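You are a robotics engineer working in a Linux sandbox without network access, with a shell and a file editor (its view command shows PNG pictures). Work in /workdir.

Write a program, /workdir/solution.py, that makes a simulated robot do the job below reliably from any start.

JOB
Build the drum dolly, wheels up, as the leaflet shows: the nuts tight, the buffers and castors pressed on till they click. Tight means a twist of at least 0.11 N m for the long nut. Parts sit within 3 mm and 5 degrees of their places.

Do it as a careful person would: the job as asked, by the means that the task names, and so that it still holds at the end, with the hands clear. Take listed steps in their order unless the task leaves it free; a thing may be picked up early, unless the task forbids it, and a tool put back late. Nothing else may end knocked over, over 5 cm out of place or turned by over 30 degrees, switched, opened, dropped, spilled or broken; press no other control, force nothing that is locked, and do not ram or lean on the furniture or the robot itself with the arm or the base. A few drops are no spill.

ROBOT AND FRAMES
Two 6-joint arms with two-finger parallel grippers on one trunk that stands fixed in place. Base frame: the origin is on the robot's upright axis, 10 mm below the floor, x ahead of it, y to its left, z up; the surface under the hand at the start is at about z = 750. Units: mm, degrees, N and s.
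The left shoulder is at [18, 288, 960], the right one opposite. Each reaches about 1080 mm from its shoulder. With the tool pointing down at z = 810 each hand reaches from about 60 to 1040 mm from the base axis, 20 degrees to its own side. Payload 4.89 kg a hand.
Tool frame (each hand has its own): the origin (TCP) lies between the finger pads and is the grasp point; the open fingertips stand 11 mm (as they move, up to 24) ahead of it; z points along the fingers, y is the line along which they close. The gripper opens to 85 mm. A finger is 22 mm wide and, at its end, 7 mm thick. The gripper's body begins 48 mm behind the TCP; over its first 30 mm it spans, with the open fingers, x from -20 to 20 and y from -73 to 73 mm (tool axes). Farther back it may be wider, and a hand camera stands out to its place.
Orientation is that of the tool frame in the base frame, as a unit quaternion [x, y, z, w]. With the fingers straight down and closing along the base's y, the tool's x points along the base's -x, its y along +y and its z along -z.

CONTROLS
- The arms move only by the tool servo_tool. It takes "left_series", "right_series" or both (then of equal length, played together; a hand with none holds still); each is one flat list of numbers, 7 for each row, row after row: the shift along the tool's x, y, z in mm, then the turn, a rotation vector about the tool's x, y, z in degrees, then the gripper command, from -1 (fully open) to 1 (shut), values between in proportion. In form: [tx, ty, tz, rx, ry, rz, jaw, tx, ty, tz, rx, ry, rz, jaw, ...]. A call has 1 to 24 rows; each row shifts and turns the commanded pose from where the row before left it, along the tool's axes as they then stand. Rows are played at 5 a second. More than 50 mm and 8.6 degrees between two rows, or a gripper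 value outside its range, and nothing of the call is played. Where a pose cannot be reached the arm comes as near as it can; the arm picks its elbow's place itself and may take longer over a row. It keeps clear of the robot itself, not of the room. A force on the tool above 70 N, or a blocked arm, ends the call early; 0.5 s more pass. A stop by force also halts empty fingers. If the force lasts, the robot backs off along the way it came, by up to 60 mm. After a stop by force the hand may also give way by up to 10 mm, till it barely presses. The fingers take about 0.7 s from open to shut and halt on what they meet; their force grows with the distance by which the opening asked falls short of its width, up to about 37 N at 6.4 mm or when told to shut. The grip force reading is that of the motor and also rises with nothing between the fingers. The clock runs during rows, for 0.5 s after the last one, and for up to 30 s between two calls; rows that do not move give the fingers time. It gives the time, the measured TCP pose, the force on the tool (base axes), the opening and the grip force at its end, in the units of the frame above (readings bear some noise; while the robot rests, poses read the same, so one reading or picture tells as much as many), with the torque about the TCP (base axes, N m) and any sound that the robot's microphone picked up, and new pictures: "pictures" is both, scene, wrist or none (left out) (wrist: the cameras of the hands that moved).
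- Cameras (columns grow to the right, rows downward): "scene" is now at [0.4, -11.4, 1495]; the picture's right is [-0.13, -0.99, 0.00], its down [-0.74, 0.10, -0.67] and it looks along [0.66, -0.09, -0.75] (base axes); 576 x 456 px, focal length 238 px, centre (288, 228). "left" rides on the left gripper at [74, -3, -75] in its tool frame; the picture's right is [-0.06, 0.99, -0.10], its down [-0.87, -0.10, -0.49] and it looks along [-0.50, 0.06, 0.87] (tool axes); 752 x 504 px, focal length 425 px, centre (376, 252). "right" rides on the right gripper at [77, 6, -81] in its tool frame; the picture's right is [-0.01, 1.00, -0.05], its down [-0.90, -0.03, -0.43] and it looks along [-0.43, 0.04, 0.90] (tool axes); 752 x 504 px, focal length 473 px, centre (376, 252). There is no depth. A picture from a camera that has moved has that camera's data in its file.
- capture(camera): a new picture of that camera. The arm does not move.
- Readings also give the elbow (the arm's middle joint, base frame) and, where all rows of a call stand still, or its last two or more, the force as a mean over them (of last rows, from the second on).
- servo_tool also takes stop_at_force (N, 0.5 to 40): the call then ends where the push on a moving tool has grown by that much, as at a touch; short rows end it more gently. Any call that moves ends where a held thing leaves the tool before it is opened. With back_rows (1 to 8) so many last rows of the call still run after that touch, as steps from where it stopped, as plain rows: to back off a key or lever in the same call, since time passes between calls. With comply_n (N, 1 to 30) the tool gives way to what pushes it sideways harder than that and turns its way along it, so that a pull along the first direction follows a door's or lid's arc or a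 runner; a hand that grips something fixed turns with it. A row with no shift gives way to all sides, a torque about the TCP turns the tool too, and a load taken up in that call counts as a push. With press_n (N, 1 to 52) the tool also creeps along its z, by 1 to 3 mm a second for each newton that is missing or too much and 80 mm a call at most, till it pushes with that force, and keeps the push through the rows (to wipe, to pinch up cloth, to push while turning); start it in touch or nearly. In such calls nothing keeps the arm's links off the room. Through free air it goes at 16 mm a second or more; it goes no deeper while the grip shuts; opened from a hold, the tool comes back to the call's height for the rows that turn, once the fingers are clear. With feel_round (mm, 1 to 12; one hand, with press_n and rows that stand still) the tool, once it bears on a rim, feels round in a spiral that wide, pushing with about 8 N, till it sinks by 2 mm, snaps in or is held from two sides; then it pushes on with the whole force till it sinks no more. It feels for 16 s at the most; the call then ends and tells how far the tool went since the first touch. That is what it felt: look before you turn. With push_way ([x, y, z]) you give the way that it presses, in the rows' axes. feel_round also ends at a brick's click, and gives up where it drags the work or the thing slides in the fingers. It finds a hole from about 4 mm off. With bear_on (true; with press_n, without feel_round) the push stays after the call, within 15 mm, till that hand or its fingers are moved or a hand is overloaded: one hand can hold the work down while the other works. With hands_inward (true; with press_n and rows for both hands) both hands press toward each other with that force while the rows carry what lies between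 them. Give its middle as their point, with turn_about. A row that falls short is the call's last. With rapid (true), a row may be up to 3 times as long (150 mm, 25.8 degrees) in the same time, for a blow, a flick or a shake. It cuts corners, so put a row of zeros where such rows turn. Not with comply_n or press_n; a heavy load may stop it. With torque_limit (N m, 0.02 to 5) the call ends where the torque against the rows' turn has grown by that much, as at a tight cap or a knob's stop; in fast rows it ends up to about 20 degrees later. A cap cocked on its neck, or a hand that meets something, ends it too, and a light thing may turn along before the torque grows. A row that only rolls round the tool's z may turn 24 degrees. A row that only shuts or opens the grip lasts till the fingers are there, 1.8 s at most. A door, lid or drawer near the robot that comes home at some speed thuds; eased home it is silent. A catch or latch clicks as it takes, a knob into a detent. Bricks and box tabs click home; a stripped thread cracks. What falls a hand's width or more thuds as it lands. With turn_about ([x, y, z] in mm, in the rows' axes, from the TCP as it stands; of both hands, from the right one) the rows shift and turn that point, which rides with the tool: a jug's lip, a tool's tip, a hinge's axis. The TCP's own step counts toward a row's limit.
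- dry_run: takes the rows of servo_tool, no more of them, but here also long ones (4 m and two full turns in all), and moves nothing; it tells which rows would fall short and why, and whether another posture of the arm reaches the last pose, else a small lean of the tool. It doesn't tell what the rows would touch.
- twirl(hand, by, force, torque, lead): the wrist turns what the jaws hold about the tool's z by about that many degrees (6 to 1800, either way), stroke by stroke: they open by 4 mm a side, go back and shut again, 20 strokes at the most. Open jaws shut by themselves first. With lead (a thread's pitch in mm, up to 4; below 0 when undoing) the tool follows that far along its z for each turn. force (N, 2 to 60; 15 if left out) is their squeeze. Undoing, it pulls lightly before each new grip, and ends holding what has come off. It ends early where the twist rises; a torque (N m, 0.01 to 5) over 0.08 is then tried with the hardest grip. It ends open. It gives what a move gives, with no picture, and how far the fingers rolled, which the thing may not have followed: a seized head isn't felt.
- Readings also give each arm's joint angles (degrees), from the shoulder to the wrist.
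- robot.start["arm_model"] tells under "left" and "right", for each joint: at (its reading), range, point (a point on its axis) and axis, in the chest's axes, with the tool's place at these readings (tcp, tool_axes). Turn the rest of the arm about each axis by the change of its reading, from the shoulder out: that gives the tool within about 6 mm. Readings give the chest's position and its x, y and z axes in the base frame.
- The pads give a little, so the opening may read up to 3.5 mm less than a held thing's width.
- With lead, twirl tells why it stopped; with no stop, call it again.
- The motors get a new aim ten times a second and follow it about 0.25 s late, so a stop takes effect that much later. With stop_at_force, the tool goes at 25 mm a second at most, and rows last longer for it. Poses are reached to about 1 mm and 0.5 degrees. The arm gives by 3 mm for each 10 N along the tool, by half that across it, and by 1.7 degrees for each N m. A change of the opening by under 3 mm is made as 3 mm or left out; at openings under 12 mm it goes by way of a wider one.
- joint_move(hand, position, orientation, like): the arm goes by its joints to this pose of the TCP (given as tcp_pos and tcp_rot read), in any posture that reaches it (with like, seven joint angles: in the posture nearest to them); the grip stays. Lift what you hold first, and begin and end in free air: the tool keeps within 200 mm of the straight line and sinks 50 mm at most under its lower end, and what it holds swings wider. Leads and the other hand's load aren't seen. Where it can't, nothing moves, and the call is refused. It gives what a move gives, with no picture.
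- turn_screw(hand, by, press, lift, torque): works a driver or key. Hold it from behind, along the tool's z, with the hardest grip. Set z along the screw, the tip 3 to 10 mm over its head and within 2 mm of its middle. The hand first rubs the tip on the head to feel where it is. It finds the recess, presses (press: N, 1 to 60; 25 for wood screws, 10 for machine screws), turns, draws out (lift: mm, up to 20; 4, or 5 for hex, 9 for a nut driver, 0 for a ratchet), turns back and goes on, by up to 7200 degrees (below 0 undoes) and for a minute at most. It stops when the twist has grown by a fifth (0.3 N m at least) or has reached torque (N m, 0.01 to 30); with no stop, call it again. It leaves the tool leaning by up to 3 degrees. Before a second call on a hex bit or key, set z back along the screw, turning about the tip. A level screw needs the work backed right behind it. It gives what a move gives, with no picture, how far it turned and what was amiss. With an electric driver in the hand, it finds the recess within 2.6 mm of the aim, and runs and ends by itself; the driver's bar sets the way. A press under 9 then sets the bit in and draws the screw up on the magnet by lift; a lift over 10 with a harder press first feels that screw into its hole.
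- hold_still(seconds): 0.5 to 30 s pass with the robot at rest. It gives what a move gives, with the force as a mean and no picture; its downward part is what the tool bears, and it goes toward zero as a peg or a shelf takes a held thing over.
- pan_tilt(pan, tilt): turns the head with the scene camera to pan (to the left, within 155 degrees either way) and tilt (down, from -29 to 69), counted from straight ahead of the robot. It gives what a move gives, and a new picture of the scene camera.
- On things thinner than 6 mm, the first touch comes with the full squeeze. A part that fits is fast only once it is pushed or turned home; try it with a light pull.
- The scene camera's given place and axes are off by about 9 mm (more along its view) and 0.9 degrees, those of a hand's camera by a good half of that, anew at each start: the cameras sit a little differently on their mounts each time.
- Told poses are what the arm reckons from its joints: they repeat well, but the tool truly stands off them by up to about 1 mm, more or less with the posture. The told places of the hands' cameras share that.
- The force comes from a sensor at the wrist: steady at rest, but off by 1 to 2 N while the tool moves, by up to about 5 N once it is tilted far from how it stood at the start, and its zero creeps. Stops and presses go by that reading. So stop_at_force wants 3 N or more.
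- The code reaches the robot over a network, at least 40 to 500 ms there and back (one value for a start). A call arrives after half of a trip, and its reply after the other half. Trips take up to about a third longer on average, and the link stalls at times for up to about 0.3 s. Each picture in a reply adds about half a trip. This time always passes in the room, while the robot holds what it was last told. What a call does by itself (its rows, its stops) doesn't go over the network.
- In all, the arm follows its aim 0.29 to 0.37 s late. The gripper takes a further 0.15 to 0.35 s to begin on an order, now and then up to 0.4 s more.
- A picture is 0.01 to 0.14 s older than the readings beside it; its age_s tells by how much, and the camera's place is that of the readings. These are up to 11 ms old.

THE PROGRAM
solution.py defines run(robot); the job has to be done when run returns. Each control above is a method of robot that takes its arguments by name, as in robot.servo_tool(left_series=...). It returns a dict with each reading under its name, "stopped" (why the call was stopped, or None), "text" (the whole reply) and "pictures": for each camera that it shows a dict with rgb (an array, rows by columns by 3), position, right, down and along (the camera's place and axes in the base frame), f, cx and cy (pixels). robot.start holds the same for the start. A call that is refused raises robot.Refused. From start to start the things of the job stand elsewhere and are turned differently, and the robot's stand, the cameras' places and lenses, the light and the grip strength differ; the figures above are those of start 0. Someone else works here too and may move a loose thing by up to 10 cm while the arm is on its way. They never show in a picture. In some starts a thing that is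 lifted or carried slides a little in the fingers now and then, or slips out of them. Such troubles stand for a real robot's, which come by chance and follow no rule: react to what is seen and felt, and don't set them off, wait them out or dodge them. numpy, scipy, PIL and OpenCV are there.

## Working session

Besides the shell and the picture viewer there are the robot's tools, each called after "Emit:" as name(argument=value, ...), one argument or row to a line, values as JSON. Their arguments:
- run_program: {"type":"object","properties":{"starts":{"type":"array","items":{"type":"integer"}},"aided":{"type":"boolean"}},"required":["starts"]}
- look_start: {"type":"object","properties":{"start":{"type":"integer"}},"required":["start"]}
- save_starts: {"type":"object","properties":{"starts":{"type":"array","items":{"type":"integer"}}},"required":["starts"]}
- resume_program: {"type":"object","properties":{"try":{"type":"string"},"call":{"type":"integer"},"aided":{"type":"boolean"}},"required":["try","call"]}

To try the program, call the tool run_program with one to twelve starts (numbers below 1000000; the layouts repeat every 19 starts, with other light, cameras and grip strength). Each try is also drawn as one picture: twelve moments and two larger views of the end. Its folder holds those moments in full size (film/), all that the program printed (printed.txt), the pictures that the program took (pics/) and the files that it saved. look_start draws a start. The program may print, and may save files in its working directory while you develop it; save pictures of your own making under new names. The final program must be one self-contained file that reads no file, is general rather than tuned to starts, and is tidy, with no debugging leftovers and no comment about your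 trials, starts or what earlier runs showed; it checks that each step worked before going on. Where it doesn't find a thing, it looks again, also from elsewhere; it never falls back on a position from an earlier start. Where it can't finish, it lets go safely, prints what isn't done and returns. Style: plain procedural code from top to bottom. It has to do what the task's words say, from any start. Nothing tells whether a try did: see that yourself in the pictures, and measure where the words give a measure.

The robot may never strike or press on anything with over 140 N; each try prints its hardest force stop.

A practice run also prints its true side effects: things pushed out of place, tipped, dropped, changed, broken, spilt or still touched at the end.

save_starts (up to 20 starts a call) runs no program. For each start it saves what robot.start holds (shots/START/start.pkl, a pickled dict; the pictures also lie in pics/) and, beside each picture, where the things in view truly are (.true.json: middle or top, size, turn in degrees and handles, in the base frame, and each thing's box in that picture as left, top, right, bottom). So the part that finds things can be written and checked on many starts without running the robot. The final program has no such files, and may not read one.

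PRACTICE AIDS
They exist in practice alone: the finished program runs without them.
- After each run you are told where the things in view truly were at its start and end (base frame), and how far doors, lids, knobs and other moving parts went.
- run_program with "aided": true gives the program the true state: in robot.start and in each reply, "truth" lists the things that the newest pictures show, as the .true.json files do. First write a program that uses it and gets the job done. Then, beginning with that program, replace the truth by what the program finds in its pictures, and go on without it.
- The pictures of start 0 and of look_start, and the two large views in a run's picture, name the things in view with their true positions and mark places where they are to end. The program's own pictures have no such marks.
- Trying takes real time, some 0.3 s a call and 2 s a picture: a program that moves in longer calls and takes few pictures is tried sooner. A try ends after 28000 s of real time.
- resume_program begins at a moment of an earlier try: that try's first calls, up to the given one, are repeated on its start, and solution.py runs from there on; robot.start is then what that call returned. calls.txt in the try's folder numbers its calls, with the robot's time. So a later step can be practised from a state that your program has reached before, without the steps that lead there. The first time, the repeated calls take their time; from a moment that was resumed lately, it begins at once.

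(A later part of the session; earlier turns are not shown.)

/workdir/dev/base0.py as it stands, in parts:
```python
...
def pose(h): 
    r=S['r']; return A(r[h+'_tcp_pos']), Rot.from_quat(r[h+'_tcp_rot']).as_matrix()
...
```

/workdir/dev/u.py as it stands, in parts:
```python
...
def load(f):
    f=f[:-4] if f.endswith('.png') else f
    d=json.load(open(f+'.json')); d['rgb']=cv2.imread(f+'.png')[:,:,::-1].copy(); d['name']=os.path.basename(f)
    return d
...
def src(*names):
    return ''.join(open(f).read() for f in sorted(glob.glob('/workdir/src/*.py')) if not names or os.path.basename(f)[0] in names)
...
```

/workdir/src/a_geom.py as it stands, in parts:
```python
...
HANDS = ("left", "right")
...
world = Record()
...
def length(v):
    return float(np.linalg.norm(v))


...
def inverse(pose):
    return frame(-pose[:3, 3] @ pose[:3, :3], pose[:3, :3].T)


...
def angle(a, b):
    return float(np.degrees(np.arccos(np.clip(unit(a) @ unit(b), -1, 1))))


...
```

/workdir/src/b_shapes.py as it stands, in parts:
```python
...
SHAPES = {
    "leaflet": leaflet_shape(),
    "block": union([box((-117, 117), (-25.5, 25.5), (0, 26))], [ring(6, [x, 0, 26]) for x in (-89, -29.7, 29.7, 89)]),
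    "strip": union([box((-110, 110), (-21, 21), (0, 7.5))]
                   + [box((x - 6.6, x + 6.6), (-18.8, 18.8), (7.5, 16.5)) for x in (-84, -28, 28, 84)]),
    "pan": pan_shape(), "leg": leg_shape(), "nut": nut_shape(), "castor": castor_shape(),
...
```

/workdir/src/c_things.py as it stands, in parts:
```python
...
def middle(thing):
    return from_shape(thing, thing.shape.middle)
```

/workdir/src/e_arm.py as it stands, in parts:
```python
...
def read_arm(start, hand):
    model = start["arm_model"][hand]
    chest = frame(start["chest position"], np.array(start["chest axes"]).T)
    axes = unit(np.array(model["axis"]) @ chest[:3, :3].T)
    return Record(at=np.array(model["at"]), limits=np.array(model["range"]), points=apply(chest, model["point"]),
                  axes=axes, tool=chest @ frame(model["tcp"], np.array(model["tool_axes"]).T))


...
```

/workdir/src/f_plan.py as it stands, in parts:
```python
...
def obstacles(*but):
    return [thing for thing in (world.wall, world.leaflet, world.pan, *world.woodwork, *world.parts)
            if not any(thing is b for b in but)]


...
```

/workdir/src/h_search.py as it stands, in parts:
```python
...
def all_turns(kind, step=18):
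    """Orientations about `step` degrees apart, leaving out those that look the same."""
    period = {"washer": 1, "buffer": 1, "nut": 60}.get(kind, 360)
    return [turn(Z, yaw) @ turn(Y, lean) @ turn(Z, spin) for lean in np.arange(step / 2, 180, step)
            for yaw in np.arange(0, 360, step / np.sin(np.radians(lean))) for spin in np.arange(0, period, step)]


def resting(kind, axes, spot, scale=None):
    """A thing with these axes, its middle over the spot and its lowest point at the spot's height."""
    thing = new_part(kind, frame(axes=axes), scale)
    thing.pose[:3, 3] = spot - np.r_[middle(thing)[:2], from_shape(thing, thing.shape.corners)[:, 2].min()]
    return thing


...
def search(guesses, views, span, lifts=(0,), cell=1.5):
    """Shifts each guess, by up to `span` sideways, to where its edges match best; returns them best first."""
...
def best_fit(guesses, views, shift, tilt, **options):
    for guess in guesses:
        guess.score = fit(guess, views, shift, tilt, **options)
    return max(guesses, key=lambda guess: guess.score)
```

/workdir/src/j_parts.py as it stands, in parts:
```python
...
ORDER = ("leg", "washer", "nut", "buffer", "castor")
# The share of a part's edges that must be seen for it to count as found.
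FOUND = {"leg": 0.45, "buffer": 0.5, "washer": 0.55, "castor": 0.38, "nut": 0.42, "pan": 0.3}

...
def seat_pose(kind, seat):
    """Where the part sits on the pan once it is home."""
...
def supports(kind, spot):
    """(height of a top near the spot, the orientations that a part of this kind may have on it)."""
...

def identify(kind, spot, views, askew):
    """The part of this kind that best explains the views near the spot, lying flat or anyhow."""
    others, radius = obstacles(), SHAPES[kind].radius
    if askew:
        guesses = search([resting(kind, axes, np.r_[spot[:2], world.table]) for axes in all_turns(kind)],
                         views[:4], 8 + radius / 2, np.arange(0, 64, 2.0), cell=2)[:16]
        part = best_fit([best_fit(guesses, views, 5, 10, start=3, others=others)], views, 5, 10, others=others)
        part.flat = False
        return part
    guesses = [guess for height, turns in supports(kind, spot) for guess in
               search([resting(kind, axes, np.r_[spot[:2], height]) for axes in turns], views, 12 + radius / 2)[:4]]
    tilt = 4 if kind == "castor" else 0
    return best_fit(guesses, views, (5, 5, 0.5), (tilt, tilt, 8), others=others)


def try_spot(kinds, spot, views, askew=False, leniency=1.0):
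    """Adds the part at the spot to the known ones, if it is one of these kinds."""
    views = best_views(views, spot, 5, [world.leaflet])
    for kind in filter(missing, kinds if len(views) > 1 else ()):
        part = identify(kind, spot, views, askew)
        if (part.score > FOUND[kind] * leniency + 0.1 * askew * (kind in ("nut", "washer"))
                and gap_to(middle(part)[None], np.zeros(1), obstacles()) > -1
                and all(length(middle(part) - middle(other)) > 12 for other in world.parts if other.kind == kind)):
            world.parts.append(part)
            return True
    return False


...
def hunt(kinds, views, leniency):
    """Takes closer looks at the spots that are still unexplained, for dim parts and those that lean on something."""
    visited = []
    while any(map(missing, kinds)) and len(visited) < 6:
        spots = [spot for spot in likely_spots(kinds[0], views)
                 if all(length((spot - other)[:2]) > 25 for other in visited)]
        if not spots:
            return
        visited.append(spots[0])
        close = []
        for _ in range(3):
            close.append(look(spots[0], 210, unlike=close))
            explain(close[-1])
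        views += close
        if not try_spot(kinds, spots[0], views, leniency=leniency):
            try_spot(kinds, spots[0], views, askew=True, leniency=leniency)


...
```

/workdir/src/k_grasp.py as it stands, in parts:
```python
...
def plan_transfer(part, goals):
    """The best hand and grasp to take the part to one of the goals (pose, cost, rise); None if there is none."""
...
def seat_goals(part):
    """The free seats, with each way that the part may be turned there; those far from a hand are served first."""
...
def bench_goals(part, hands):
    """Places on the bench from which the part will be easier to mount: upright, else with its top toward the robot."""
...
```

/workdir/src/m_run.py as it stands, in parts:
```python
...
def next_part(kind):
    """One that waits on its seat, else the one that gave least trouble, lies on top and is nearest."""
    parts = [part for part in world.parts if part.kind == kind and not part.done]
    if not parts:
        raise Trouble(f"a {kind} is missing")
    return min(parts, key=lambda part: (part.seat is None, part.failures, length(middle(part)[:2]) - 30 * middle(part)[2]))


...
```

```bash
cd /workdir && cat src/l_handle.py src/m_run.py dev/u.py dev/det.py dev/boot.py
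```

```text
# ---------------------------------------------------------------- handling

def settle(hand, pose):
    """Moves to the pose, and corrects what the arm is left off sideways."""
    move(hand, pose, step=15)
    for _ in range(2):
        if length(tool(hand)[:2, 3] - pose[:2, 3]) > 0.5:
            move(hand, pose)


def feel_to(hand, pose, force=7):
    """Moves slowly toward the pose till something is touched; returns how far from it the tool ends."""
    follow_path(hand, [pose], step=5, rest=1, stop_at_force=force)
    return length(tool(hand)[:3, 3] - pose[:3, 3])


def push_down(hand, force, seconds, **options):
    here = tool(hand)
    return play({hand: [here] * round(5 * seconds)}, press_n=force, push_way=(-here[2, :3]).tolist(), **options)


def grip(hand, pose, width):
    """Feels its way in to the pose and shuts the jaws on something of that width."""
    if feel_to(hand, pose) > 3:
        raise Trouble("the fingers met something on the way in")
    set_jaws(hand, 0)
    if abs(opening(hand) - width) > 4:
        raise Trouble(f"the jaws shut to {opening(hand):.0f} mm instead of {width:.0f} mm")


def let_go(hand, width):
    set_jaws(hand, width)
    world.loads[hand] = None
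    move(hand, clear_of(tool(hand), 12), clear_of(tool(hand), 42), step=15, rest=0)


def held_pose(hand):
    return tool(hand) @ world.loads[hand].grip


def pick(part, plan):
    hand = plan.hand
    world.jaws[hand] = plan.openings[0]
    travel(hand, clear_of(part.pose @ inverse(plan.grip), 40))
    before = middle(part)
    if not refit(part, [snap(hand)], rise=0, start=1.5) and part.kind != "nut" or length(middle(part) - before) > 4:
        raise Trouble(f"a {part.kind} is no longer where it was")
    pose = part.pose @ inverse(plan.grip)
    move(hand, clear_of(pose, 28), step=15, rest=0)
    grip(hand, pose, plan.width)
    held = inverse(tool(hand)) @ part.pose
    world.loads[hand] = Record(part=part, grip=shifted(held, -apply(held, plan.point * part.scale)[1] * Y),
                               width=opening(hand), origin=part.pose)
    if feel_to(hand, shifted(tool(hand), 12 * Z), force=9) > 3:
        world.loads[hand] = None
        raise Trouble(f"a {part.kind} is caught on something")
    move(hand, shifted(tool(hand), 28 * Z), step=20, rest=0)


def measure_load(hand, view):
    """Finds how the part now lies in the jaws; it may have slid."""
    load = world.loads[hand]
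    part, axes = load.part, tool(hand)[:3, :3]
    if opening(hand) < load.width / 2:
        raise Trouble(f"a {part.kind} slipped out of the jaws")
    steady = new_part(part.kind, held_pose(hand))
    as_picked = steady.pose[:3, :3] @ load.origin[:3, :3].T
    steady.score = fit(steady, [view], (1, 1, 0), (0, 0, 1), start=1.2, axes=as_picked)
    pivot = apply(tool(hand), 16 * Z)
    slid = best_fit([new_part(part.kind, frame(pivot + axes @ [aside, 0, ahead], turn(axes[:, 1], swing))
                              @ frame(-pivot) @ held_pose(hand))
                     for aside, ahead, swing in product((-5, 0, 5), (0, 6), (-15, 0, 15))],
                    [view], (4, 0.5, 4), (3, 10, 3), start=3, axes=axes)
    best = slid if slid.score > steady.score + 0.12 else steady
    if best.score < 0.6 * FOUND[part.kind]:
        raise Trouble(f"a {part.kind} cannot be made out in the jaws")
    part.pose, load.grip = best.pose, inverse(tool(hand)) @ best.pose


def set_down(hand, place, width):
    """Puts the held part on the bench at this place."""
    part = world.loads[hand].part
    travel(hand, shifted(place, 35 * Z) @ inverse(world.loads[hand].grip))
    feel_to(hand, shifted(tool(hand), -40 * Z), force=4)
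    part.pose, part.flat = held_pose(hand), False
    let_go(hand, width)


def thread_on(part, plan):
    """Takes the held part to its seat, and lets it down over the stud or pin, or into the socket."""
    hand, goal, kind = plan.hand, plan.goal, part.kind
    load, entry = world.loads[hand], ENTRY[kind] * world.scale
    travel(hand, shifted(goal.pose, goal.rise * Z) @ inverse(load.grip))
    for attempt in range(3):
        view = snap(hand)
        measure_load(hand, view)
        if not refit(world.pan, [view], rise=0) or kind == "castor" and not refit(seated("leg")[goal.seat], [view], rise=0):
            raise Trouble("the pan is no longer where it was")
        place = seat_pose(kind, goal.seat) @ frame(PROUD[kind] * Z, turn(Z, goal.yaw))
        if kind not in ("leg", "castor"):
            place[:3, :3] = aligning(part.pose[:3, 2], Z) @ part.pose[:3, :3]
        above = shifted(place, (entry + 2.5) * Z) @ inverse(load.grip)
        if hand_gap(above, load.width, obstacles(part)) < 2 or not reaches(hand, above):
            raise Trouble(f"a {kind} has turned too far in the jaws")
        settle(hand, above)
        left = entry + 2.5
        for options in ({}, {}, {"feel_round": 3}, {}, {"feel_round": 2}, {}):
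            push_down(hand, 5 if kind == "washer" else 7, min(1 + left / 14, 4.5), **options)
            left = held_pose(hand)[2, 3] - place[2, 3]
            if left < (8 if kind == "washer" else 2.3):
                part.pose, part.seat, part.flat = place, goal.seat, True
                let_go(hand, plan.openings[1])
                return
        move(hand, shifted(tool(hand), (goal.rise - left) * Z), step=8)
    raise Trouble(f"a {kind} does not go on")


def check_seat(part, proud):
    """Looks at the pan and at the part on it; returns how far the part stands above home."""
    spot = (2 * middle(part) + middle(world.pan)) / 3
    views = [look(spot, 210)]
    views.append(look(spot, 210, unlike=views))
    if not refit(world.pan, views, rise=0, start=5):
        raise Trouble("the pan is no longer where it was")
    home = seat_pose(part.kind, part.seat)
    turns = range(0, 60, 15) if part.kind == "nut" else [0]
    seen = best_fit([new_part(part.kind, frame(home[:3, 3] + proud * Z, part.pose[:3, :3] @ turn(Z, yaw))) for yaw in turns],
                    views, 3, (1, 1, 10), others=obstacles(part))
    off = seen.pose[:3, 3] - home[:3, 3]
    if seen.score < 0.75 * FOUND[part.kind] or length(off[:2]) > 2.8 or abs(off[2] - proud) > 2.5:
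        raise Trouble(f"a {part.kind} does not sit where it should")
    part.pose = frame(home[:3, 3] + [*off[:2], proud], turn(Z, heading(seen.pose[:, 0])))


def from_the_top(part, point, yaws, width, swing=0):
    """A hand and its pose, fingers down, their tips at the point; it must be able to swing round the part's axis."""
    centre = part.pose[:3, 3]
    for hand, yaw in product(by_nearness(point), sorted(map(wrap, yaws), key=lambda yaw: abs(yaw + swing / 2))):
        pose = frame(point + fingertip(0) * Z, pointing(yaw))
        poses = [frame(centre, turn(Z, by)) @ frame(-centre) @ pose for by in np.linspace(0, swing, 2 + int(abs(swing) / 10))]
        if all(hand_gap(p, width, obstacles(part)) > 1 and reaches(hand, p) for p in poses + [shifted(pose, 45 * Z)]):
            world.jaws[hand] = width
            travel(hand, shifted(pose, 40 * Z))
            return hand, pose
    raise Trouble(f"no hand can get at a {part.kind} from above")


def aim_again(hand, part, pose):
    """The pose, corrected by where this hand's own camera sees the part."""
    before = middle(part)
    if refit(part, [snap(hand)], rise=0) and length(middle(part) - before) < 4:
        return shifted(pose, (middle(part) - before) * [1, 1, 0])
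    raise Trouble(f"a {part.kind} is no longer where it was")


def tighten(nut):
    hand, pose = from_the_top(nut, middle(nut) - 7 * Z, heading(nut.pose[:, 0]) + np.arange(0, 360, 60), 32)
    grip(hand, aim_again(hand, nut, pose), 18 * nut.scale)
    for _ in range(5):
        reply = call("twirl", hand=hand, by=1800, lead=1.25 * nut.scale, torque=0.2)
        if reply["stopped"]:
            break
    let_go(hand, 32)
    if "twist" not in str(reply["stopped"]):
        raise Trouble(f"a nut did not come tight: {reply['stopped']}")


def swivel(castor):
    """Turns a castor in its socket till the wheel trails outward, as the leaflet shows."""
    for _ in range(4):
        swing = wrap(heading(seat_pose("castor", castor.seat)[:, 0]) - heading(castor.pose[:, 0]))
        if abs(swing) < 2.2:
            return
        swing, centre = np.clip(swing, -120, 120), castor.pose[:3, 3]
        hand, pose = from_the_top(castor, from_shape(castor, WHEEL) - 8 * Z,
                                  heading(castor.pose[:, 0]) + np.array([0, 180]), 38, swing)
        grip(hand, aim_again(hand, castor, pose), 23.1 * castor.scale)
        swings = [frame(centre, turn(Z, by)) @ frame(-centre) for by in np.linspace(0, swing, 2 + int(abs(swing) / 6))]
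        move(hand, *[by @ tool(hand) for by in swings[1:]])
        castor.pose = swings[-1] @ castor.pose
        let_go(hand, 38)
        check_seat(castor, PROUD["castor"])
    raise Trouble("a castor does not turn in its socket")


def press_home(part):
    """Presses on the part's top with the shut fingers, harder and harder, till it clicks."""
    top = from_shape(part, WHEEL + 20 * Z if part.kind == "castor" else BUFFER_TOP * Z)
    hand, pose = from_the_top(part, top, heading(part.pose[:, 0]) + np.arange(0, 360, 90), 0)
    move(hand, shifted(aim_again(hand, part, pose), 6 * Z), step=15, rest=0)
    for force in (12, 24, 36, 50, 52):
        if world.clicks == part.clicks:
            push_down(hand, force, 1)
    move(hand, shifted(tool(hand), 40 * Z), step=15, rest=0)
    if world.clicks == part.clicks:
        raise Trouble(f"a {part.kind} did not click")


def fasten(part):
    check_seat(part, PROUD[part.kind])
    if part.kind == "nut":
        tighten(part)
    if part.kind == "castor":
        swivel(part)
    if part.kind in ("buffer", "castor"):
        press_home(part)
    if PROUD[part.kind]:
        check_seat(part, 0)
    part.done = True


# ---------------------------------------------------------------- the job

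def next_part(kind):
    """One that waits on its seat, else the one that gave least trouble, lies on top and is nearest."""
    parts = [part for part in world.parts if part.kind == kind and not part.done]
    if not parts:
        raise Trouble(f"a {kind} is missing")
    return min(parts, key=lambda part: (part.seat is None, part.failures, length(middle(part)[:2]) - 30 * middle(part)[2]))


def advance(part):
    """Takes a part to its seat and fastens it or, where that cannot be done in one go, lays it down handier."""
    part.clicks = world.clicks
    if part.seat is None:
        inspect(part)
        seats = seat_goals(part)
        plan = plan_transfer(part, seats)
        if not plan:
            hands = [min(HANDS, key=lambda hand: length(spot - world.arms[hand].points[0]))
                     for spot in (middle(part), min((goal.pose[:3, 3] for goal in seats), key=lambda at: length(at - middle(part))))]
            plan = plan_transfer(part, bench_goals(part, hands))
        if not plan:
            raise Trouble(f"there is no way to take hold of a {part.kind}")
        pick(part, plan)
        if plan.goal.seat is None:
            set_down(plan.hand, plan.goal.pose, plan.openings[1])
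            return
        thread_on(part, plan)
    fasten(part)


def clear_hands():
    """Lays down whatever a hand still holds, and takes both hands away."""
    for hand in HANDS:
        load = world.loads[hand]
        if load and opening(hand) > 3:
            set_down(hand, load.origin, opening(hand) + 10)
        elif hand_height(tool(hand), 85) < 120:
            let_go(hand, max(world.jaws[hand], opening(hand) + 8))
        world.loads[hand] = None
        park(hand)
        set_jaws(hand, 85)


def undone(kind):
    return 4 - sum(part.kind == kind and part.done for part in world.parts)


def run(robot):
    world.robot, world.reading, world.clicks, world.dice = robot, robot.start, 0, np.random.default_rng(0)
    world.arms = {hand: read_arm(robot.start, hand) for hand in HANDS}
    world.jaws, world.loads = dict.fromkeys(HANDS, 85), dict.fromkeys(HANDS)
    world.mounts, world.parts, world.woodwork = dict.fromkeys(HANDS, np.eye(4)), [], []
    take_stock(learn_bench(), ORDER[0])
    troubles = 0
    for kind in ORDER:
        while undone(kind) and troubles < 4:
            part = None
            try:
                part = next_part(kind)
                advance(part)
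            except Trouble as trouble:
                print(f"Trouble: {trouble}")
                troubles += 1
                if part:
                    part.failures += 1
                clear_hands()
                take_stock(survey_views(), kind)
    clear_hands()
    print({kind: undone(kind) for kind in ORDER})
import numpy as np, cv2, json, glob, pickle, os
from scipy.spatial.transform import Rotation as Rot
np.set_printoptions(precision=2, suppress=True, linewidth=160)
def load(f):
    f=f[:-4] if f.endswith('.png') else f
    d=json.load(open(f+'.json')); d['rgb']=cv2.imread(f+'.png')[:,:,::-1].copy(); d['name']=os.path.basename(f)
    return d
def ray(d,u,v,rot=False):
    if rot: u,v=751-u,503-v
    w=np.array(d['along'])+np.array(d['right'])*(u+.5-d['cx'])/d['f']+np.array(d['down'])*(v+.5-d['cy'])/d['f']
    return np.array(d['position']),w/np.linalg.norm(w)
def tri(rays):
    M=sum(np.eye(3)-np.outer(w,w) for o,w in rays); b=sum((np.eye(3)-np.outer(w,w))@o for o,w in rays)
    return np.linalg.solve(M,b)
CAL1={'left':[-3.23,3.14,-0.22,0.06,0.44,0.46],'right':[3.84,3.87,1.16,0.02,0.24,0.23]}
def loadc(f,cal=CAL1):
    d=load(f); x=np.array(cal['left' if 'left' in d['name'] else 'right'])
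    R=np.array([d['right'],d['down'],d['along']]).T
    d['position']=np.array(d['position'])+R@x[:3]; R=R@Rot.from_rotvec(x[3:],degrees=True).as_matrix()
    d['right'],d['down'],d['along']=R.T; return d
def plane(d,o,ex,ey,xr,yr,k=8,grid=5):
    xs=np.arange(xr[0],xr[1],1/k);ys=np.arange(yr[1],yr[0],-1/k)
    P=np.array(o)+xs[None,:,None]*np.array(ex)+ys[:,None,None]*np.array(ey)-d['position']
    z=P@d['along']; im=cv2.remap(d['rgb'][:,:,::-1].copy(),(P@d['right']/z*d['f']+d['cx']-.5).astype('f4'),(P@d['down']/z*d['f']+d['cy']-.5).astype('f4'),cv2.INTER_CUBIC)
    for x in range(-500,500,grid):
        for y in range(-500,500,grid):
            if xr[0]<=x<xr[1] and yr[0]<y<=yr[1]: cv2.circle(im,(int((x-xr[0])*k),int((yr[1]-y)*k)),1,(0,255,255) if x and y else (0,0,255),-1)
        if x%(2*grid)==0:
            cv2.putText(im,str(x),(int((x-xr[0])*k)-8,12),0,.4,(0,255,0));cv2.putText(im,str(x),(0,int((yr[1]-x)*k)+4),0,.4,(0,255,0))
    return im
def tile(ims,cols,out):
    H=max(i.shape[0] for i in ims);W=max(i.shape[1] for i in ims)
    M=np.zeros(((len(ims)+cols-1)//cols*H,cols*W,3),np.uint8)
    for k,im in enumerate(ims): M[k//cols*H:k//cols*H+im.shape[0],k%cols*W:k%cols*W+im.shape[1]]=im
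    cv2.imwrite(out,M)
def hit(d,u,v,z):
    o,w=ray(d,u,v); return o+w*(z-o[2])/w[2]
def src(*names):
    return ''.join(open(f).read() for f in sorted(glob.glob('/workdir/src/*.py')) if not names or os.path.basename(f)[0] in names)
def draw(G,view,things,others=(),half=None,k=3,at=None):
    if half is None:
        x0=y0=0; im=view.rgb[:,:,::-1]
    else:
        c=G['project'](view,G['middle'](things[0]) if at is None else np.array(at,float))[0]; x0,y0=int(c[0])-half,int(c[1])-half
        im=cv2.warpAffine(view.rgb[:,:,::-1].copy(),np.float32([[1,0,-x0],[0,1,-y0]]),(2*half,2*half))
    im=cv2.resize(im,None,fx=k,fy=k,interpolation=cv2.INTER_CUBIC)
    for t in things:
        p=G['visible_edges'](t,view,[o for o in others if o is not t])[0]
        for u,v in G['project'](view,p)[0]: cv2.circle(im,(int((u-x0+.5)*k),int((v-y0+.5)*k)),1 if k>1.5 else 0,(0,255,0),-1)
    return im
def case(G,i):
    V,truth,st,mounts,sp=pickle.load(open(f'/workdir/data/c{i}.pkl','rb'))
    for v in V:
        v.tensor=G['edge_tensor'](v.rgb)
        for s in v.screens: s.shape=G['FINGER']
    w=G['world']; w.mounts=mounts; w.arms={h:G['read_arm'](st,h) for h in G['HANDS']}; w.reading=st
    return V,truth,sp
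from u import *
import sys,time
exec(src())
DEBUG=int(os.environ.get('D',0))
ims=[]
for i in map(int,sys.argv[1:]):
    V,truth,sp=case(globals(),i); t0=time.time()
    world.parts=[]; world.woodwork=[]
    pan=[t for t in truth if t['name']=='dolly pan'][0]
    world.table=find_bench_height(sp); world.leaflet=find_leaflet(V,sp); t1=time.time()
    world.pan=find_pan(V,np.arange(.9,1.15,.015)); world.scale=world.pan.scale; t2=time.time()
    world.bench,world.wall=find_bench(V); [explain(v) for v in V]; world.woodwork=find_woodwork(V); world.parts=[]; t3=time.time()
    print(i,'dz %.1f'%(world.table-pan['foot_top_z'][0]),'leaf %.2f %.2f'%(world.leaflet.score,world.leaflet.scale),'pan %.2f'%world.pan.score,world.pan.pose[:2,3]-pan['centre'][:2],'%.1f dD %.1f'%(wrap(heading(world.pan.pose[:,0])-pan['yaw'],90),world.scale*282-pan['size'][0]),'bench',np.ptp(world.bench.shape.corners,axis=0)[:2],[(w.kind,'%.2f %.2f'%(w.score,w.scale)) for w in world.woodwork])
    find_flat_parts(V)
    for t in truth:
        for k in ORDER:
            if k in t['name'] and min(length(middle(p)-t['centre']) for p in world.parts)>6:
                c=np.array(t['centre']); S=likely_spots(k,V); print('   MISSED',k,c,'spot rank',[j for j,s in enumerate(S) if length((s-c)[:2])<25],try_spot([k],c,V,leniency=.75) or try_spot([k],c,V,True))
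    line_=''
    for k in ORDER:
        line_+=' '+k+':'
        for p in world.parts:
            if p.kind==k:
                d=min([length(middle(p)-t['centre']) for t in truth if k in t['name']]+[99]); line_+=' %.2f(%s)'%(p.score,'%.0f'%d if d<20 else '?')
    print('  ',len(world.parts),line_,'t %.0f %.0f %.0f %.0f'%(t1-t0,t2-t1,t3-t2,time.time()-t3),[(t['name'],t['centre']) for t in truth if any(k in t['name'] for k in ORDER) and min([length(middle(p)-t['centre']) for p in world.parts]+[99])>6] if world.parts else '',flush=True)
    pickle.dump({k:getattr(world,k) for k in 'table leaflet pan scale bench woodwork wall parts mounts'.split()},open(f'../data/w{i}.pkl','wb'))
    im=np.dstack([from_above(V,[np.float32(v.rgb[...,c]) for v in V],14,[world.leaflet]) for c in (2,1,0)]).clip(0,255).astype('u1')
    for t in [world.bench,world.pan,world.leaflet]+world.woodwork+world.parts:
        for b in t.shape.solids: cv2.drawContours(im,[cv2.convexHull(((from_shape(t,b.corners)[:,:2]-MAP[0,0])[:,::-1]/2).round().astype('i4'))],0,(0,255,0),1)
    im=im[::-1,::-1][30:-10,70:-50].copy(); cv2.putText(im,str(i),(5,20),0,.7,(0,255,255),2); cv2.imwrite(f'../v/det{i}.png',im)
import pickle, time
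np.set_printoptions(precision=2, suppress=True, linewidth=160)
def boot(robot):
    world.robot, world.reading = robot, robot.start
    world.arms = {h: read_arm(robot.start, h) for h in HANDS}
    world.jaws = {h: 85.0 for h in HANDS}
    world.mounts = {h: np.eye(4) for h in HANDS}
    world.loads = {h: None for h in HANDS}
    world.fixtures=[]; world.parts=[]
class Spy:
    """logs calls and gathers truth"""
    def __init__(s,robot): s.r=robot; s.start=robot.start; s.Refused=robot.Refused; s.n=0; s.truth=robot.start.get('truth',[])
    def __getattr__(s,name):
        def f(**k):
            r=getattr(s.r,name)(**k); s.n+=1
            if r.get('truth'): s.truth=r['truth']
            extra={a:b for a,b in r.items() if not a.startswith(('left_','right_','chest','head','left joints','right joints')) and a not in('text','pictures','truth','t','stops so far') and not a.startswith('stopped in') and b}
            if 'stopped' in extra: extra['stopped']=extra['stopped'][:110]
            if extra: print('   [%d %s t=%s]'%(s.n,name,r.get('t')),extra)
            return r
        return f
def state(h,tag=''):
    r=world.reading; print('#%d'%world.robot.n,tag,tool(h)[:3,3],'F',r[h+'_force'],'M',r[h+'_ft_torque'],'w',r[h+'_width'],r[h+'_grip_force'],'t',r['t'])
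def tr(name,near):
    T=[t for t in world.robot.truth if name in t['name']]
    if T:
        t=min(T,key=lambda t:length(np.array(t['centre'])-near)); print('   truth',name,t['centre'],t['yaw'],t['tilt'],t['foot_top_z'])
```

View /workdir/start0/pics/000_scene.png

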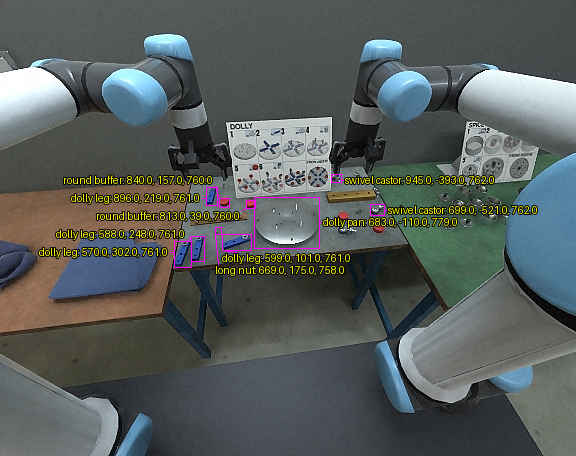

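```bash
cd /workdir && ls runs data v | head -150; cat dev/mont.py; cd v && python ../dev/mont.py all_det.png 4 0.8 det0.png det1.png det2.png det3.png det4.png det5.png det6.png det7.png det8.png det9.png det10.png det11.png
```

```text
data:
c0.pkl
c1.pkl
c10.pkl
c11.pkl
c12.pkl
c13.pkl
c14.pkl
c15.pkl
c16.pkl
c17.pkl
c18.pkl
c2.pkl
c3.pkl
c4.pkl
c5.pkl
c6.pkl
c7.pkl
c8.pkl
c9.pkl
s0.pkl
s1.pkl
s10.pkl
s11.pkl
s12.pkl
s13.pkl
s14.pkl
s15.pkl
s16.pkl
s17.pkl
s18.pkl
s2.pkl
s3.pkl
s4.pkl
s5.pkl
s6.pkl
s7.pkl
s8.pkl
s9.pkl
w0.pkl
w1.pkl
w10.pkl
w11.pkl
w12.pkl
w13.pkl
w14.pkl
w15.pkl
w16.pkl
w17.pkl
w18.pkl
w2.pkl
w3.pkl
w4.pkl
w5.pkl
w6.pkl
w7.pkl
w8.pkl
w9.pkl

runs:
002_start1
003_start0
004_start1
005_start0
005_start1
005_start2
006_start1
007_start0
007_start1
007_start10
007_start11
007_start2
007_start3
007_start4
007_start5
007_start6
007_start7
007_start8
007_start9
008_start12
008_start13
008_start14
008_start15
008_start16
008_start17
008_start18
009_start1
010_start1
012_start1
013_start1
014_start1
015_start1

v:
a.png
b.png
det0.png
det1.png
det10.png
det11.png
det12.png
det13.png
det14.png
det15.png
det16.png
det17.png
det18.png
det2.png
det3.png
det4.png
det5.png
det6.png
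det7.png
det8.png
det9.png
#!/usr/bin/env python3
# mont.py out cols scale files...   (hand pictures turned upright unless NOROT)
import sys,cv2,os,numpy as np
out,cols,sc=sys.argv[1],int(sys.argv[2]),float(sys.argv[3])
ims=[]
crop=os.environ.get('CROP')
for f in sys.argv[4:]:
    im=cv2.imread(f)
    if crop:
        a,b,c,d=map(int,crop.split(',')); im=im[b:d,a:c]
    if os.environ.get('ROT'): im=im[::-1,::-1]
    im=cv2.resize(im,None,fx=sc,fy=sc,interpolation=cv2.INTER_AREA if sc<1 else cv2.INTER_CUBIC)
    cv2.putText(im,os.path.basename(f)[:-4],(3,14),0,0.45,(0,255,255),1)
    ims.append(im)
H=max(i.shape[0] for i in ims);W=max(i.shape[1] for i in ims)
rows=(len(ims)+cols-1)//cols
M=np.zeros((rows*H,cols*W,3),np.uint8)
for k,im in enumerate(ims): M[k//cols*H:k//cols*H+im.shape[0],k%cols*W:k%cols*W+im.shape[1]]=im
cv2.imwrite(out,M)
```

View /workdir/v/all_det.png

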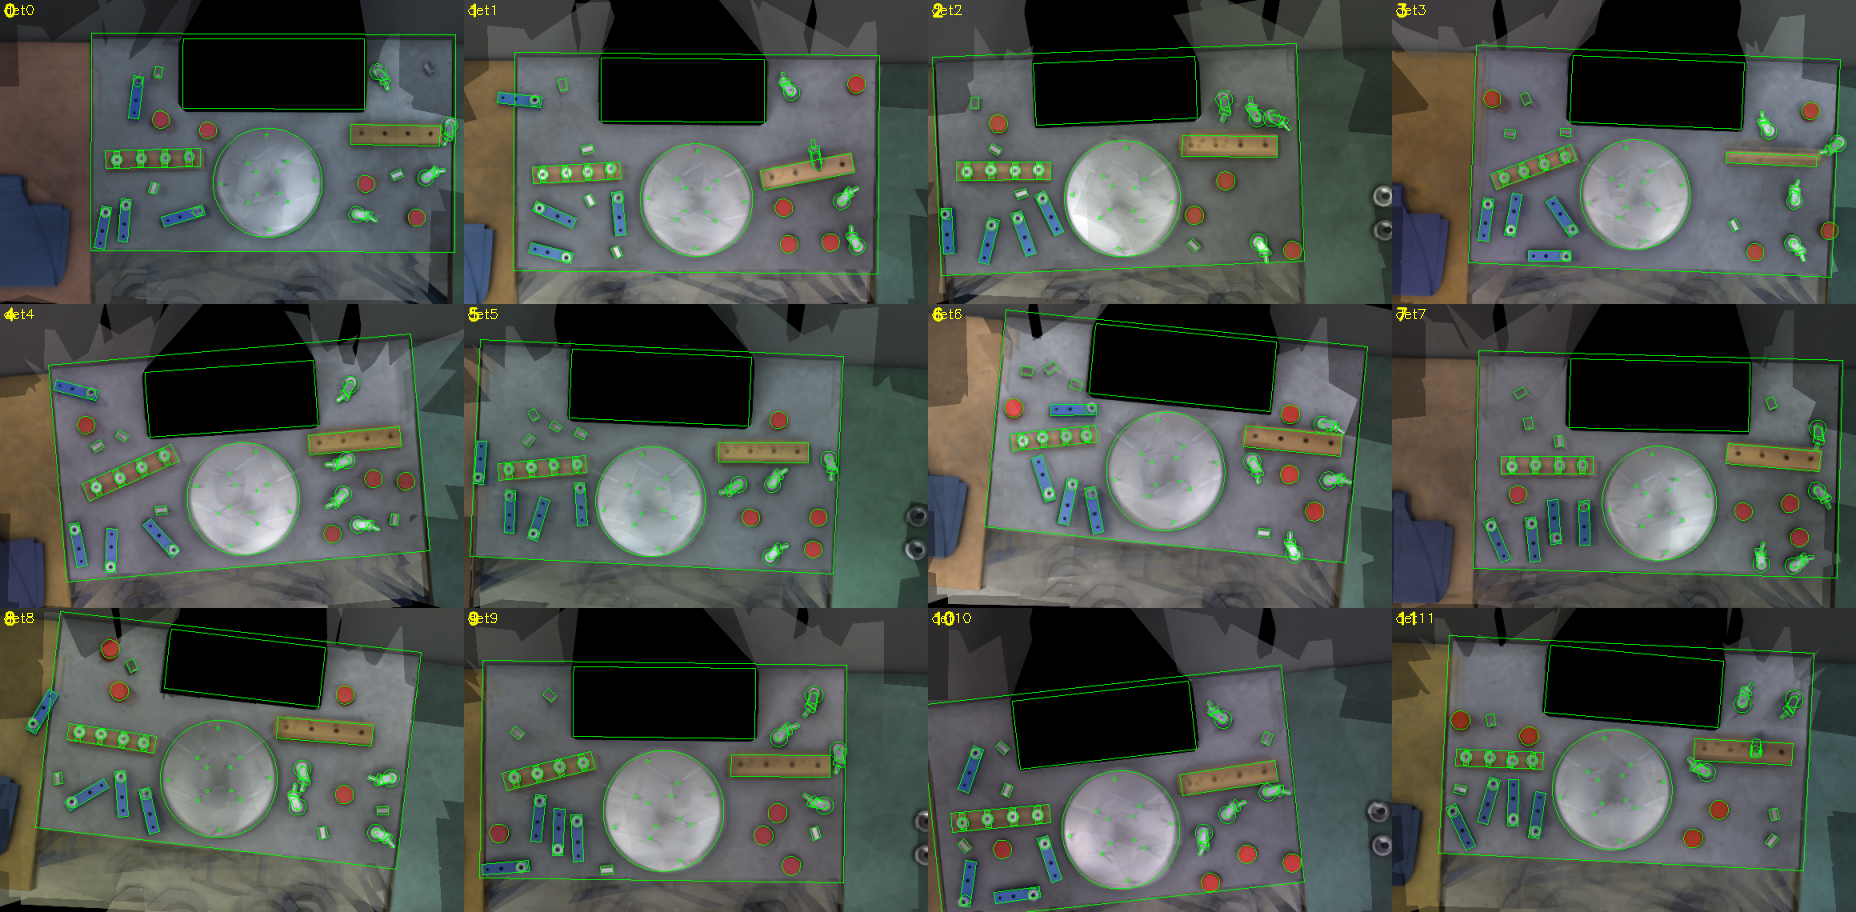

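```bash
cd /workdir && python - <<'E'
import re
p='src/j_parts.py'; s=open(p).read()
s=s.replace('FOUND = {"leg": 0.45,','FOUND = {"leg": 0.58,')
old=s[s.index('def identify('):s.index('def try_spot(')]
new='''def identify(kind, spot, views, askew):
    """The part of this kind that best explains the views near the spot, lying flat or, with `askew`, anyhow."""
    others, radius = obstacles(), SHAPES[kind].radius
    guesses = [guess for height, turns in supports(kind, spot) for guess in
               search([resting(kind, axes, np.r_[spot[:2], height]) for axes in turns], views, 12 + radius / 2)[:4]]
    tilt = 4 if kind == "castor" else 0
    flat = best_fit(guesses, views, (5, 5, 0.5), (tilt, tilt, 8), others=others)
    if not askew or flat.score > FOUND[kind] + 0.08:
        return flat
    guesses = search([resting(kind, axes, np.r_[spot[:2], world.table]) for axes in all_turns(kind)],
                     views[:4], 8 + radius / 2, np.arange(0, 64, 2.0), cell=2)[:16]
    leaning = best_fit([best_fit(guesses, views, 5, 10, start=3, others=others)], views, 5, 10, others=others)
    leaning.flat = False
    leaning.score -= 0.1 if kind in ("nut", "washer") else 0.03
    return max(flat, leaning, key=lambda part: part.score)


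'''
s=s.replace(old,new)
s=s.replace('''        if (part.score > FOUND[kind] * leniency + 0.1 * askew * (kind in ("nut", "washer"))
                and gap_to''','''        if (part.score > FOUND[kind] * leniency and gap_to''')
s=s.replace('''        if not try_spot(kinds, spots[0], views, leniency=leniency):
            try_spot(kinds, spots[0], views, askew=True, leniency=leniency)''','''        try_spot(kinds, spots[0], views, askew=True, leniency=leniency)''')
open(p,'w').write(s)
E
cat > dev/gp.py <<'E'
from u import *
import sys,time
exec(src())
for i in map(int,sys.argv[1:]):
    V,truth,st,mounts,sp=pickle.load(open(f'/workdir/data/c{i}.pkl','rb'))
    world.arms={h:read_arm(st,h) for h in HANDS}; world.reading=st
    vars(world).update(pickle.load(open(f'../data/w{i}.pkl','rb')))
    world.dice=np.random.default_rng(0); world.jaws=dict.fromkeys(HANDS,85); world.loads=dict.fromkeys(HANDS)
    print('== layout',i)
    for kind in ORDER:
        out=[]
        for n in range(10):
            try: part=next_part(kind)
            except Trouble: break
            t0=time.time(); at=middle(part)
            seats=seat_goals(part); plan=plan_transfer(part,seats)
            if not plan:
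                hands = [min(HANDS, key=lambda hand: length(spot - world.arms[hand].points[0]))
                     for spot in (middle(part), min((goal.pose[:3, 3] for goal in seats), key=lambda at: length(at - middle(part))))]
                plan = plan_transfer(part, bench_goals(part, hands))
            if not plan:
                out.append('NONE@%d,%d(%.0fs)'%(at[0],at[1],time.time()-t0)); part.seat=seats[0].seat
            else:
                out.append('%s%s %.0f L%.0f%s(%.0fs)'%(plan.hand[0],plan.goal.seat if plan.goal.seat is not None else 'BENCH@%d,%d'%(at[0],at[1]),plan.cost,angle((part.pose@inverse(plan.grip))[:3,2],-Z),' y%d'%plan.goal.yaw if kind=='castor' and plan.goal.seat is not None else '',time.time()-t0))
                part.seat=plan.goal.seat; part.pose=plan.goal.pose
            if part.seat is not None: part.pose=seat_pose(kind,part.seat); part.done=True
        print('  ',kind,' | '.join(out),flush=True)
E
cd dev; export OMP_NUM_THREADS=1 OPENBLAS_NUM_THREADS=1; (timeout 550 python gp.py 0 1 2 3 4 5 6 7 8 9 > /tmp/a.txt 2>&1 &  timeout 550 python gp.py 10 11 12 13 14 15 16 17 18 > /tmp/b.txt 2>&1; wait); cat /tmp/a.txt /tmp/b.txt
```

```text
== layout 0
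   leg l3 2 L0(0s) | l0 3 L0(0s) | l2 4 L0(0s) | l1 4 L0(0s)
   washer l3 1 L0(1s) | l0 1 L0(1s) | l2 1 L0(1s) | l1 2 L0(3s)
   nut lBENCH@669,175 3 L0(0s) | l0 13 L45(0s) | rBENCH@701,-433 3 L0(0s) | r3 14 L45(0s) | NONE@958,163(1s)
   buffer r0 1 L0(0s) | r1 1 L0(0s) | l3 0 L0(0s) | l2 1 L0(0s)
   castor r0 14 L38 y0(0s) | r1 15 L45 y0(0s) | rBENCH@810,-558 6 L2(2s) | r2 14 L45 y0(0s) | rBENCH@944,-392 16 L30(4s) | r3 16 L60 y0(1s)
== layout 1
   leg l3 2 L0(0s) | l2 3 L0(0s) | l0 3 L0(0s) | l1 3 L0(0s)
   washer l3 1 L0(1s) | l0 1 L0(2s) | l2 6 L0(6s) | l1 2 L0(1s)
   nut lBENCH@508,176 6 L0(0s) | l3 13 L45(0s) | l2 15 L30(0s) | l0 15 L38(0s) | l1 15 L30(0s)
   buffer r0 1 L0(0s) | r1 1 L0(1s) | r3 2 L0(0s) | r2 2 L0(1s)
   castor r3 12 L52 y0(0s) | l0 19 L45 y0(0s) | r2 14 L45 y0(0s) | r1 18 L45 y0(0s)
== layout 2
   leg l3 2 L0(0s) | l0 2 L0(0s) | l1 4 L0(0s) | l2 4 L0(0s)
   washer l3 1 L0(2s) | l0 1 L0(1s) | l2 2 L0(1s) | l1 2 L0(1s)
   nut r0 14 L30(0s) | l3 14 L45(0s) | l2 23 L52(0s) | l1 14 L38(0s)
   buffer r0 1 L0(0s) | r1 1 L0(0s) | r3 2 L0(0s) | l2 2 L0(1s)
   castor r1 13 L45 y0(0s) | r2 17 L30 y0(1s) | rBENCH@873,-179 8 L0(2s) | r0 17 L45 y0(0s) | r3 21 L38 y60(1s)
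== layout 3
   leg l3 3 L0(0s) | l2 2 L0(0s) | l1 2 L0(0s) | l0 2 L0(0s)
   washer l3 2 L0(1s) | l2 6 L0(6s) | l0 2 L0(4s) | l1 3 L0(5s)
   nut r1 15 L30(0s) | l2 16 L30(0s) | lBENCH@804,264 4 L0(0s) | l3 14 L38(0s) | lBENCH@891,224 5 L0(1s) | l0 14 L38(0s)
   buffer r0 1 L0(0s) | r1 1 L0(0s) | l3 1 L0(0s) | r2 2 L0(1s)
   castor r0 13 L38 y0(0s) | r2 14 L45 y0(0s) | r1 20 L38 y0(1s) | r3 20 L45 y30(1s)
== layout 4
Traceback (most recent call last):
  File "/workdir/dev/gp.py", line 16, in <module>
    seats=seat_goals(part); plan=plan_transfer(part,seats)
                                 ~~~~~~~~~~~~~^^^^^^^^^^^^
  File "<string>", line 1305, in plan_transfer
  File "<string>", line 538, in reaches
  File "<string>", line 425, in joints_for
  File "<string>", line 60, in turn_between
  File "scipy/spatial/transform/_rotation.pyx", line 1143, in scipy.spatial.transform._rotation.Rotation.from_matrix
ValueError: Non-positive determinant (left-handed or null coordinate frame) in rotation matrix 0: [[ 0. -0.  0.]
 [ 0. -0.  0.]
 [ 0. -1.  0.]].
== layout 10
   leg l3 3 L0(0s) | l0 2 L0(0s) | l2 2 L0(0s) | l1 5 L0(0s)
   washer l3 4 L0(4s) | l0 2 L0(3s) | l2 2 L0(3s) | l1 3 L0(3s)
   nut l3 14 L45(0s) | l2 15 L30(0s) | NONE@789,372(1s) | r1 16 L30(0s)
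   buffer r0 1 L0(0s) | r1 1 L0(0s) | r3 2 L0(0s) | l2 2 L0(1s)
   castor r0 13 L45 y0(0s) | r1 16 L38 y0(0s) | rBENCH@676,-307 12 L1(3s) | r2 12 L45 y0(0s) | r3 23 L45 y90(1s)
== layout 11
   leg l2 2 L0(0s) | l1 2 L0(0s) | l3 1 L0(0s) | l0 2 L0(0s)
   washer l3 2 L0(5s) | l0 6 L0(7s) | l2 3 L0(4s) | l1 1 L0(1s)
   nut r0 15 L30(0s) | r3 13 L45(0s) | l2 16 L30(0s) | lBENCH@858,311 5 L0(1s) | l1 13 L38(0s)
   buffer r0 1 L0(0s) | r1 1 L0(0s) | l3 1 L0(1s) | l2 2 L0(0s)
   castor r3 1 L2 y0(0s) | r2 17 L45 y0(0s) | rBENCH@914,-325 6 L15(2s) | r0 13 L45 y0(0s) | rBENCH@897,-435 2 L1(1s) | r1 13 L45 y0(0s)
== layout 12
   leg l2 2 L0(0s) | l0 2 L0(0s) | l3 2 L0(0s) | l1 4 L0(0s)
   washer l3 1 L0(1s) | l0 1 L0(1s) | l2 2 L0(1s) | l1 1 L0(1s)
   nut r1 15 L30(0s) | r0 15 L30(0s) | r2 14 L45(0s) | NONE@1053,320(2s)
   buffer r2 1 L0(1s) | l0 0 L0(0s) | l3 1 L0(0s) | l1 2 L15(1s)
   castor r2 13 L45 y0(0s) | r1 21 L38 y0(1s) | rBENCH@861,-380 12 L4(3s) | r3 18 L45 y-90(1s) | r0 24 L38 y30(1s)
== layout 13
   leg l3 2 L0(0s) | l0 2 L0(0s) | l2 4 L0(0s) | lBENCH@594,262 17 L30(2s) | lBENCH@608,276 8 L0(2s) | lBENCH@608,276 8 L0(2s) | lBENCH@608,276 8 L0(2s) | lBENCH@608,276 8 L0(2s) | lBENCH@608,276 8 L0(2s) | lBENCH@608,276 8 L0(2s)
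   washer l3 2 L0(4s) | l0 2 L0(4s) | l2 2 L0(3s) | l1 2 L0(4s)
   nut l3 15 L30(0s) | l0 15 L30(0s) | l2 1 L0(0s) | l1 16 L30(0s)
   buffer r0 1 L0(0s) | r1 1 L0(0s) | r3 1 L0(0s) | r2 2 L0(0s)
Traceback (most recent call last):
  File "/workdir/dev/gp.py", line 16, in <module>
    seats=seat_goals(part); plan=plan_transfer(part,seats)
  File "<string>", line 1335, in seat_goals
  File "<string>", line 1000, in seat_pose
KeyError: 1
```

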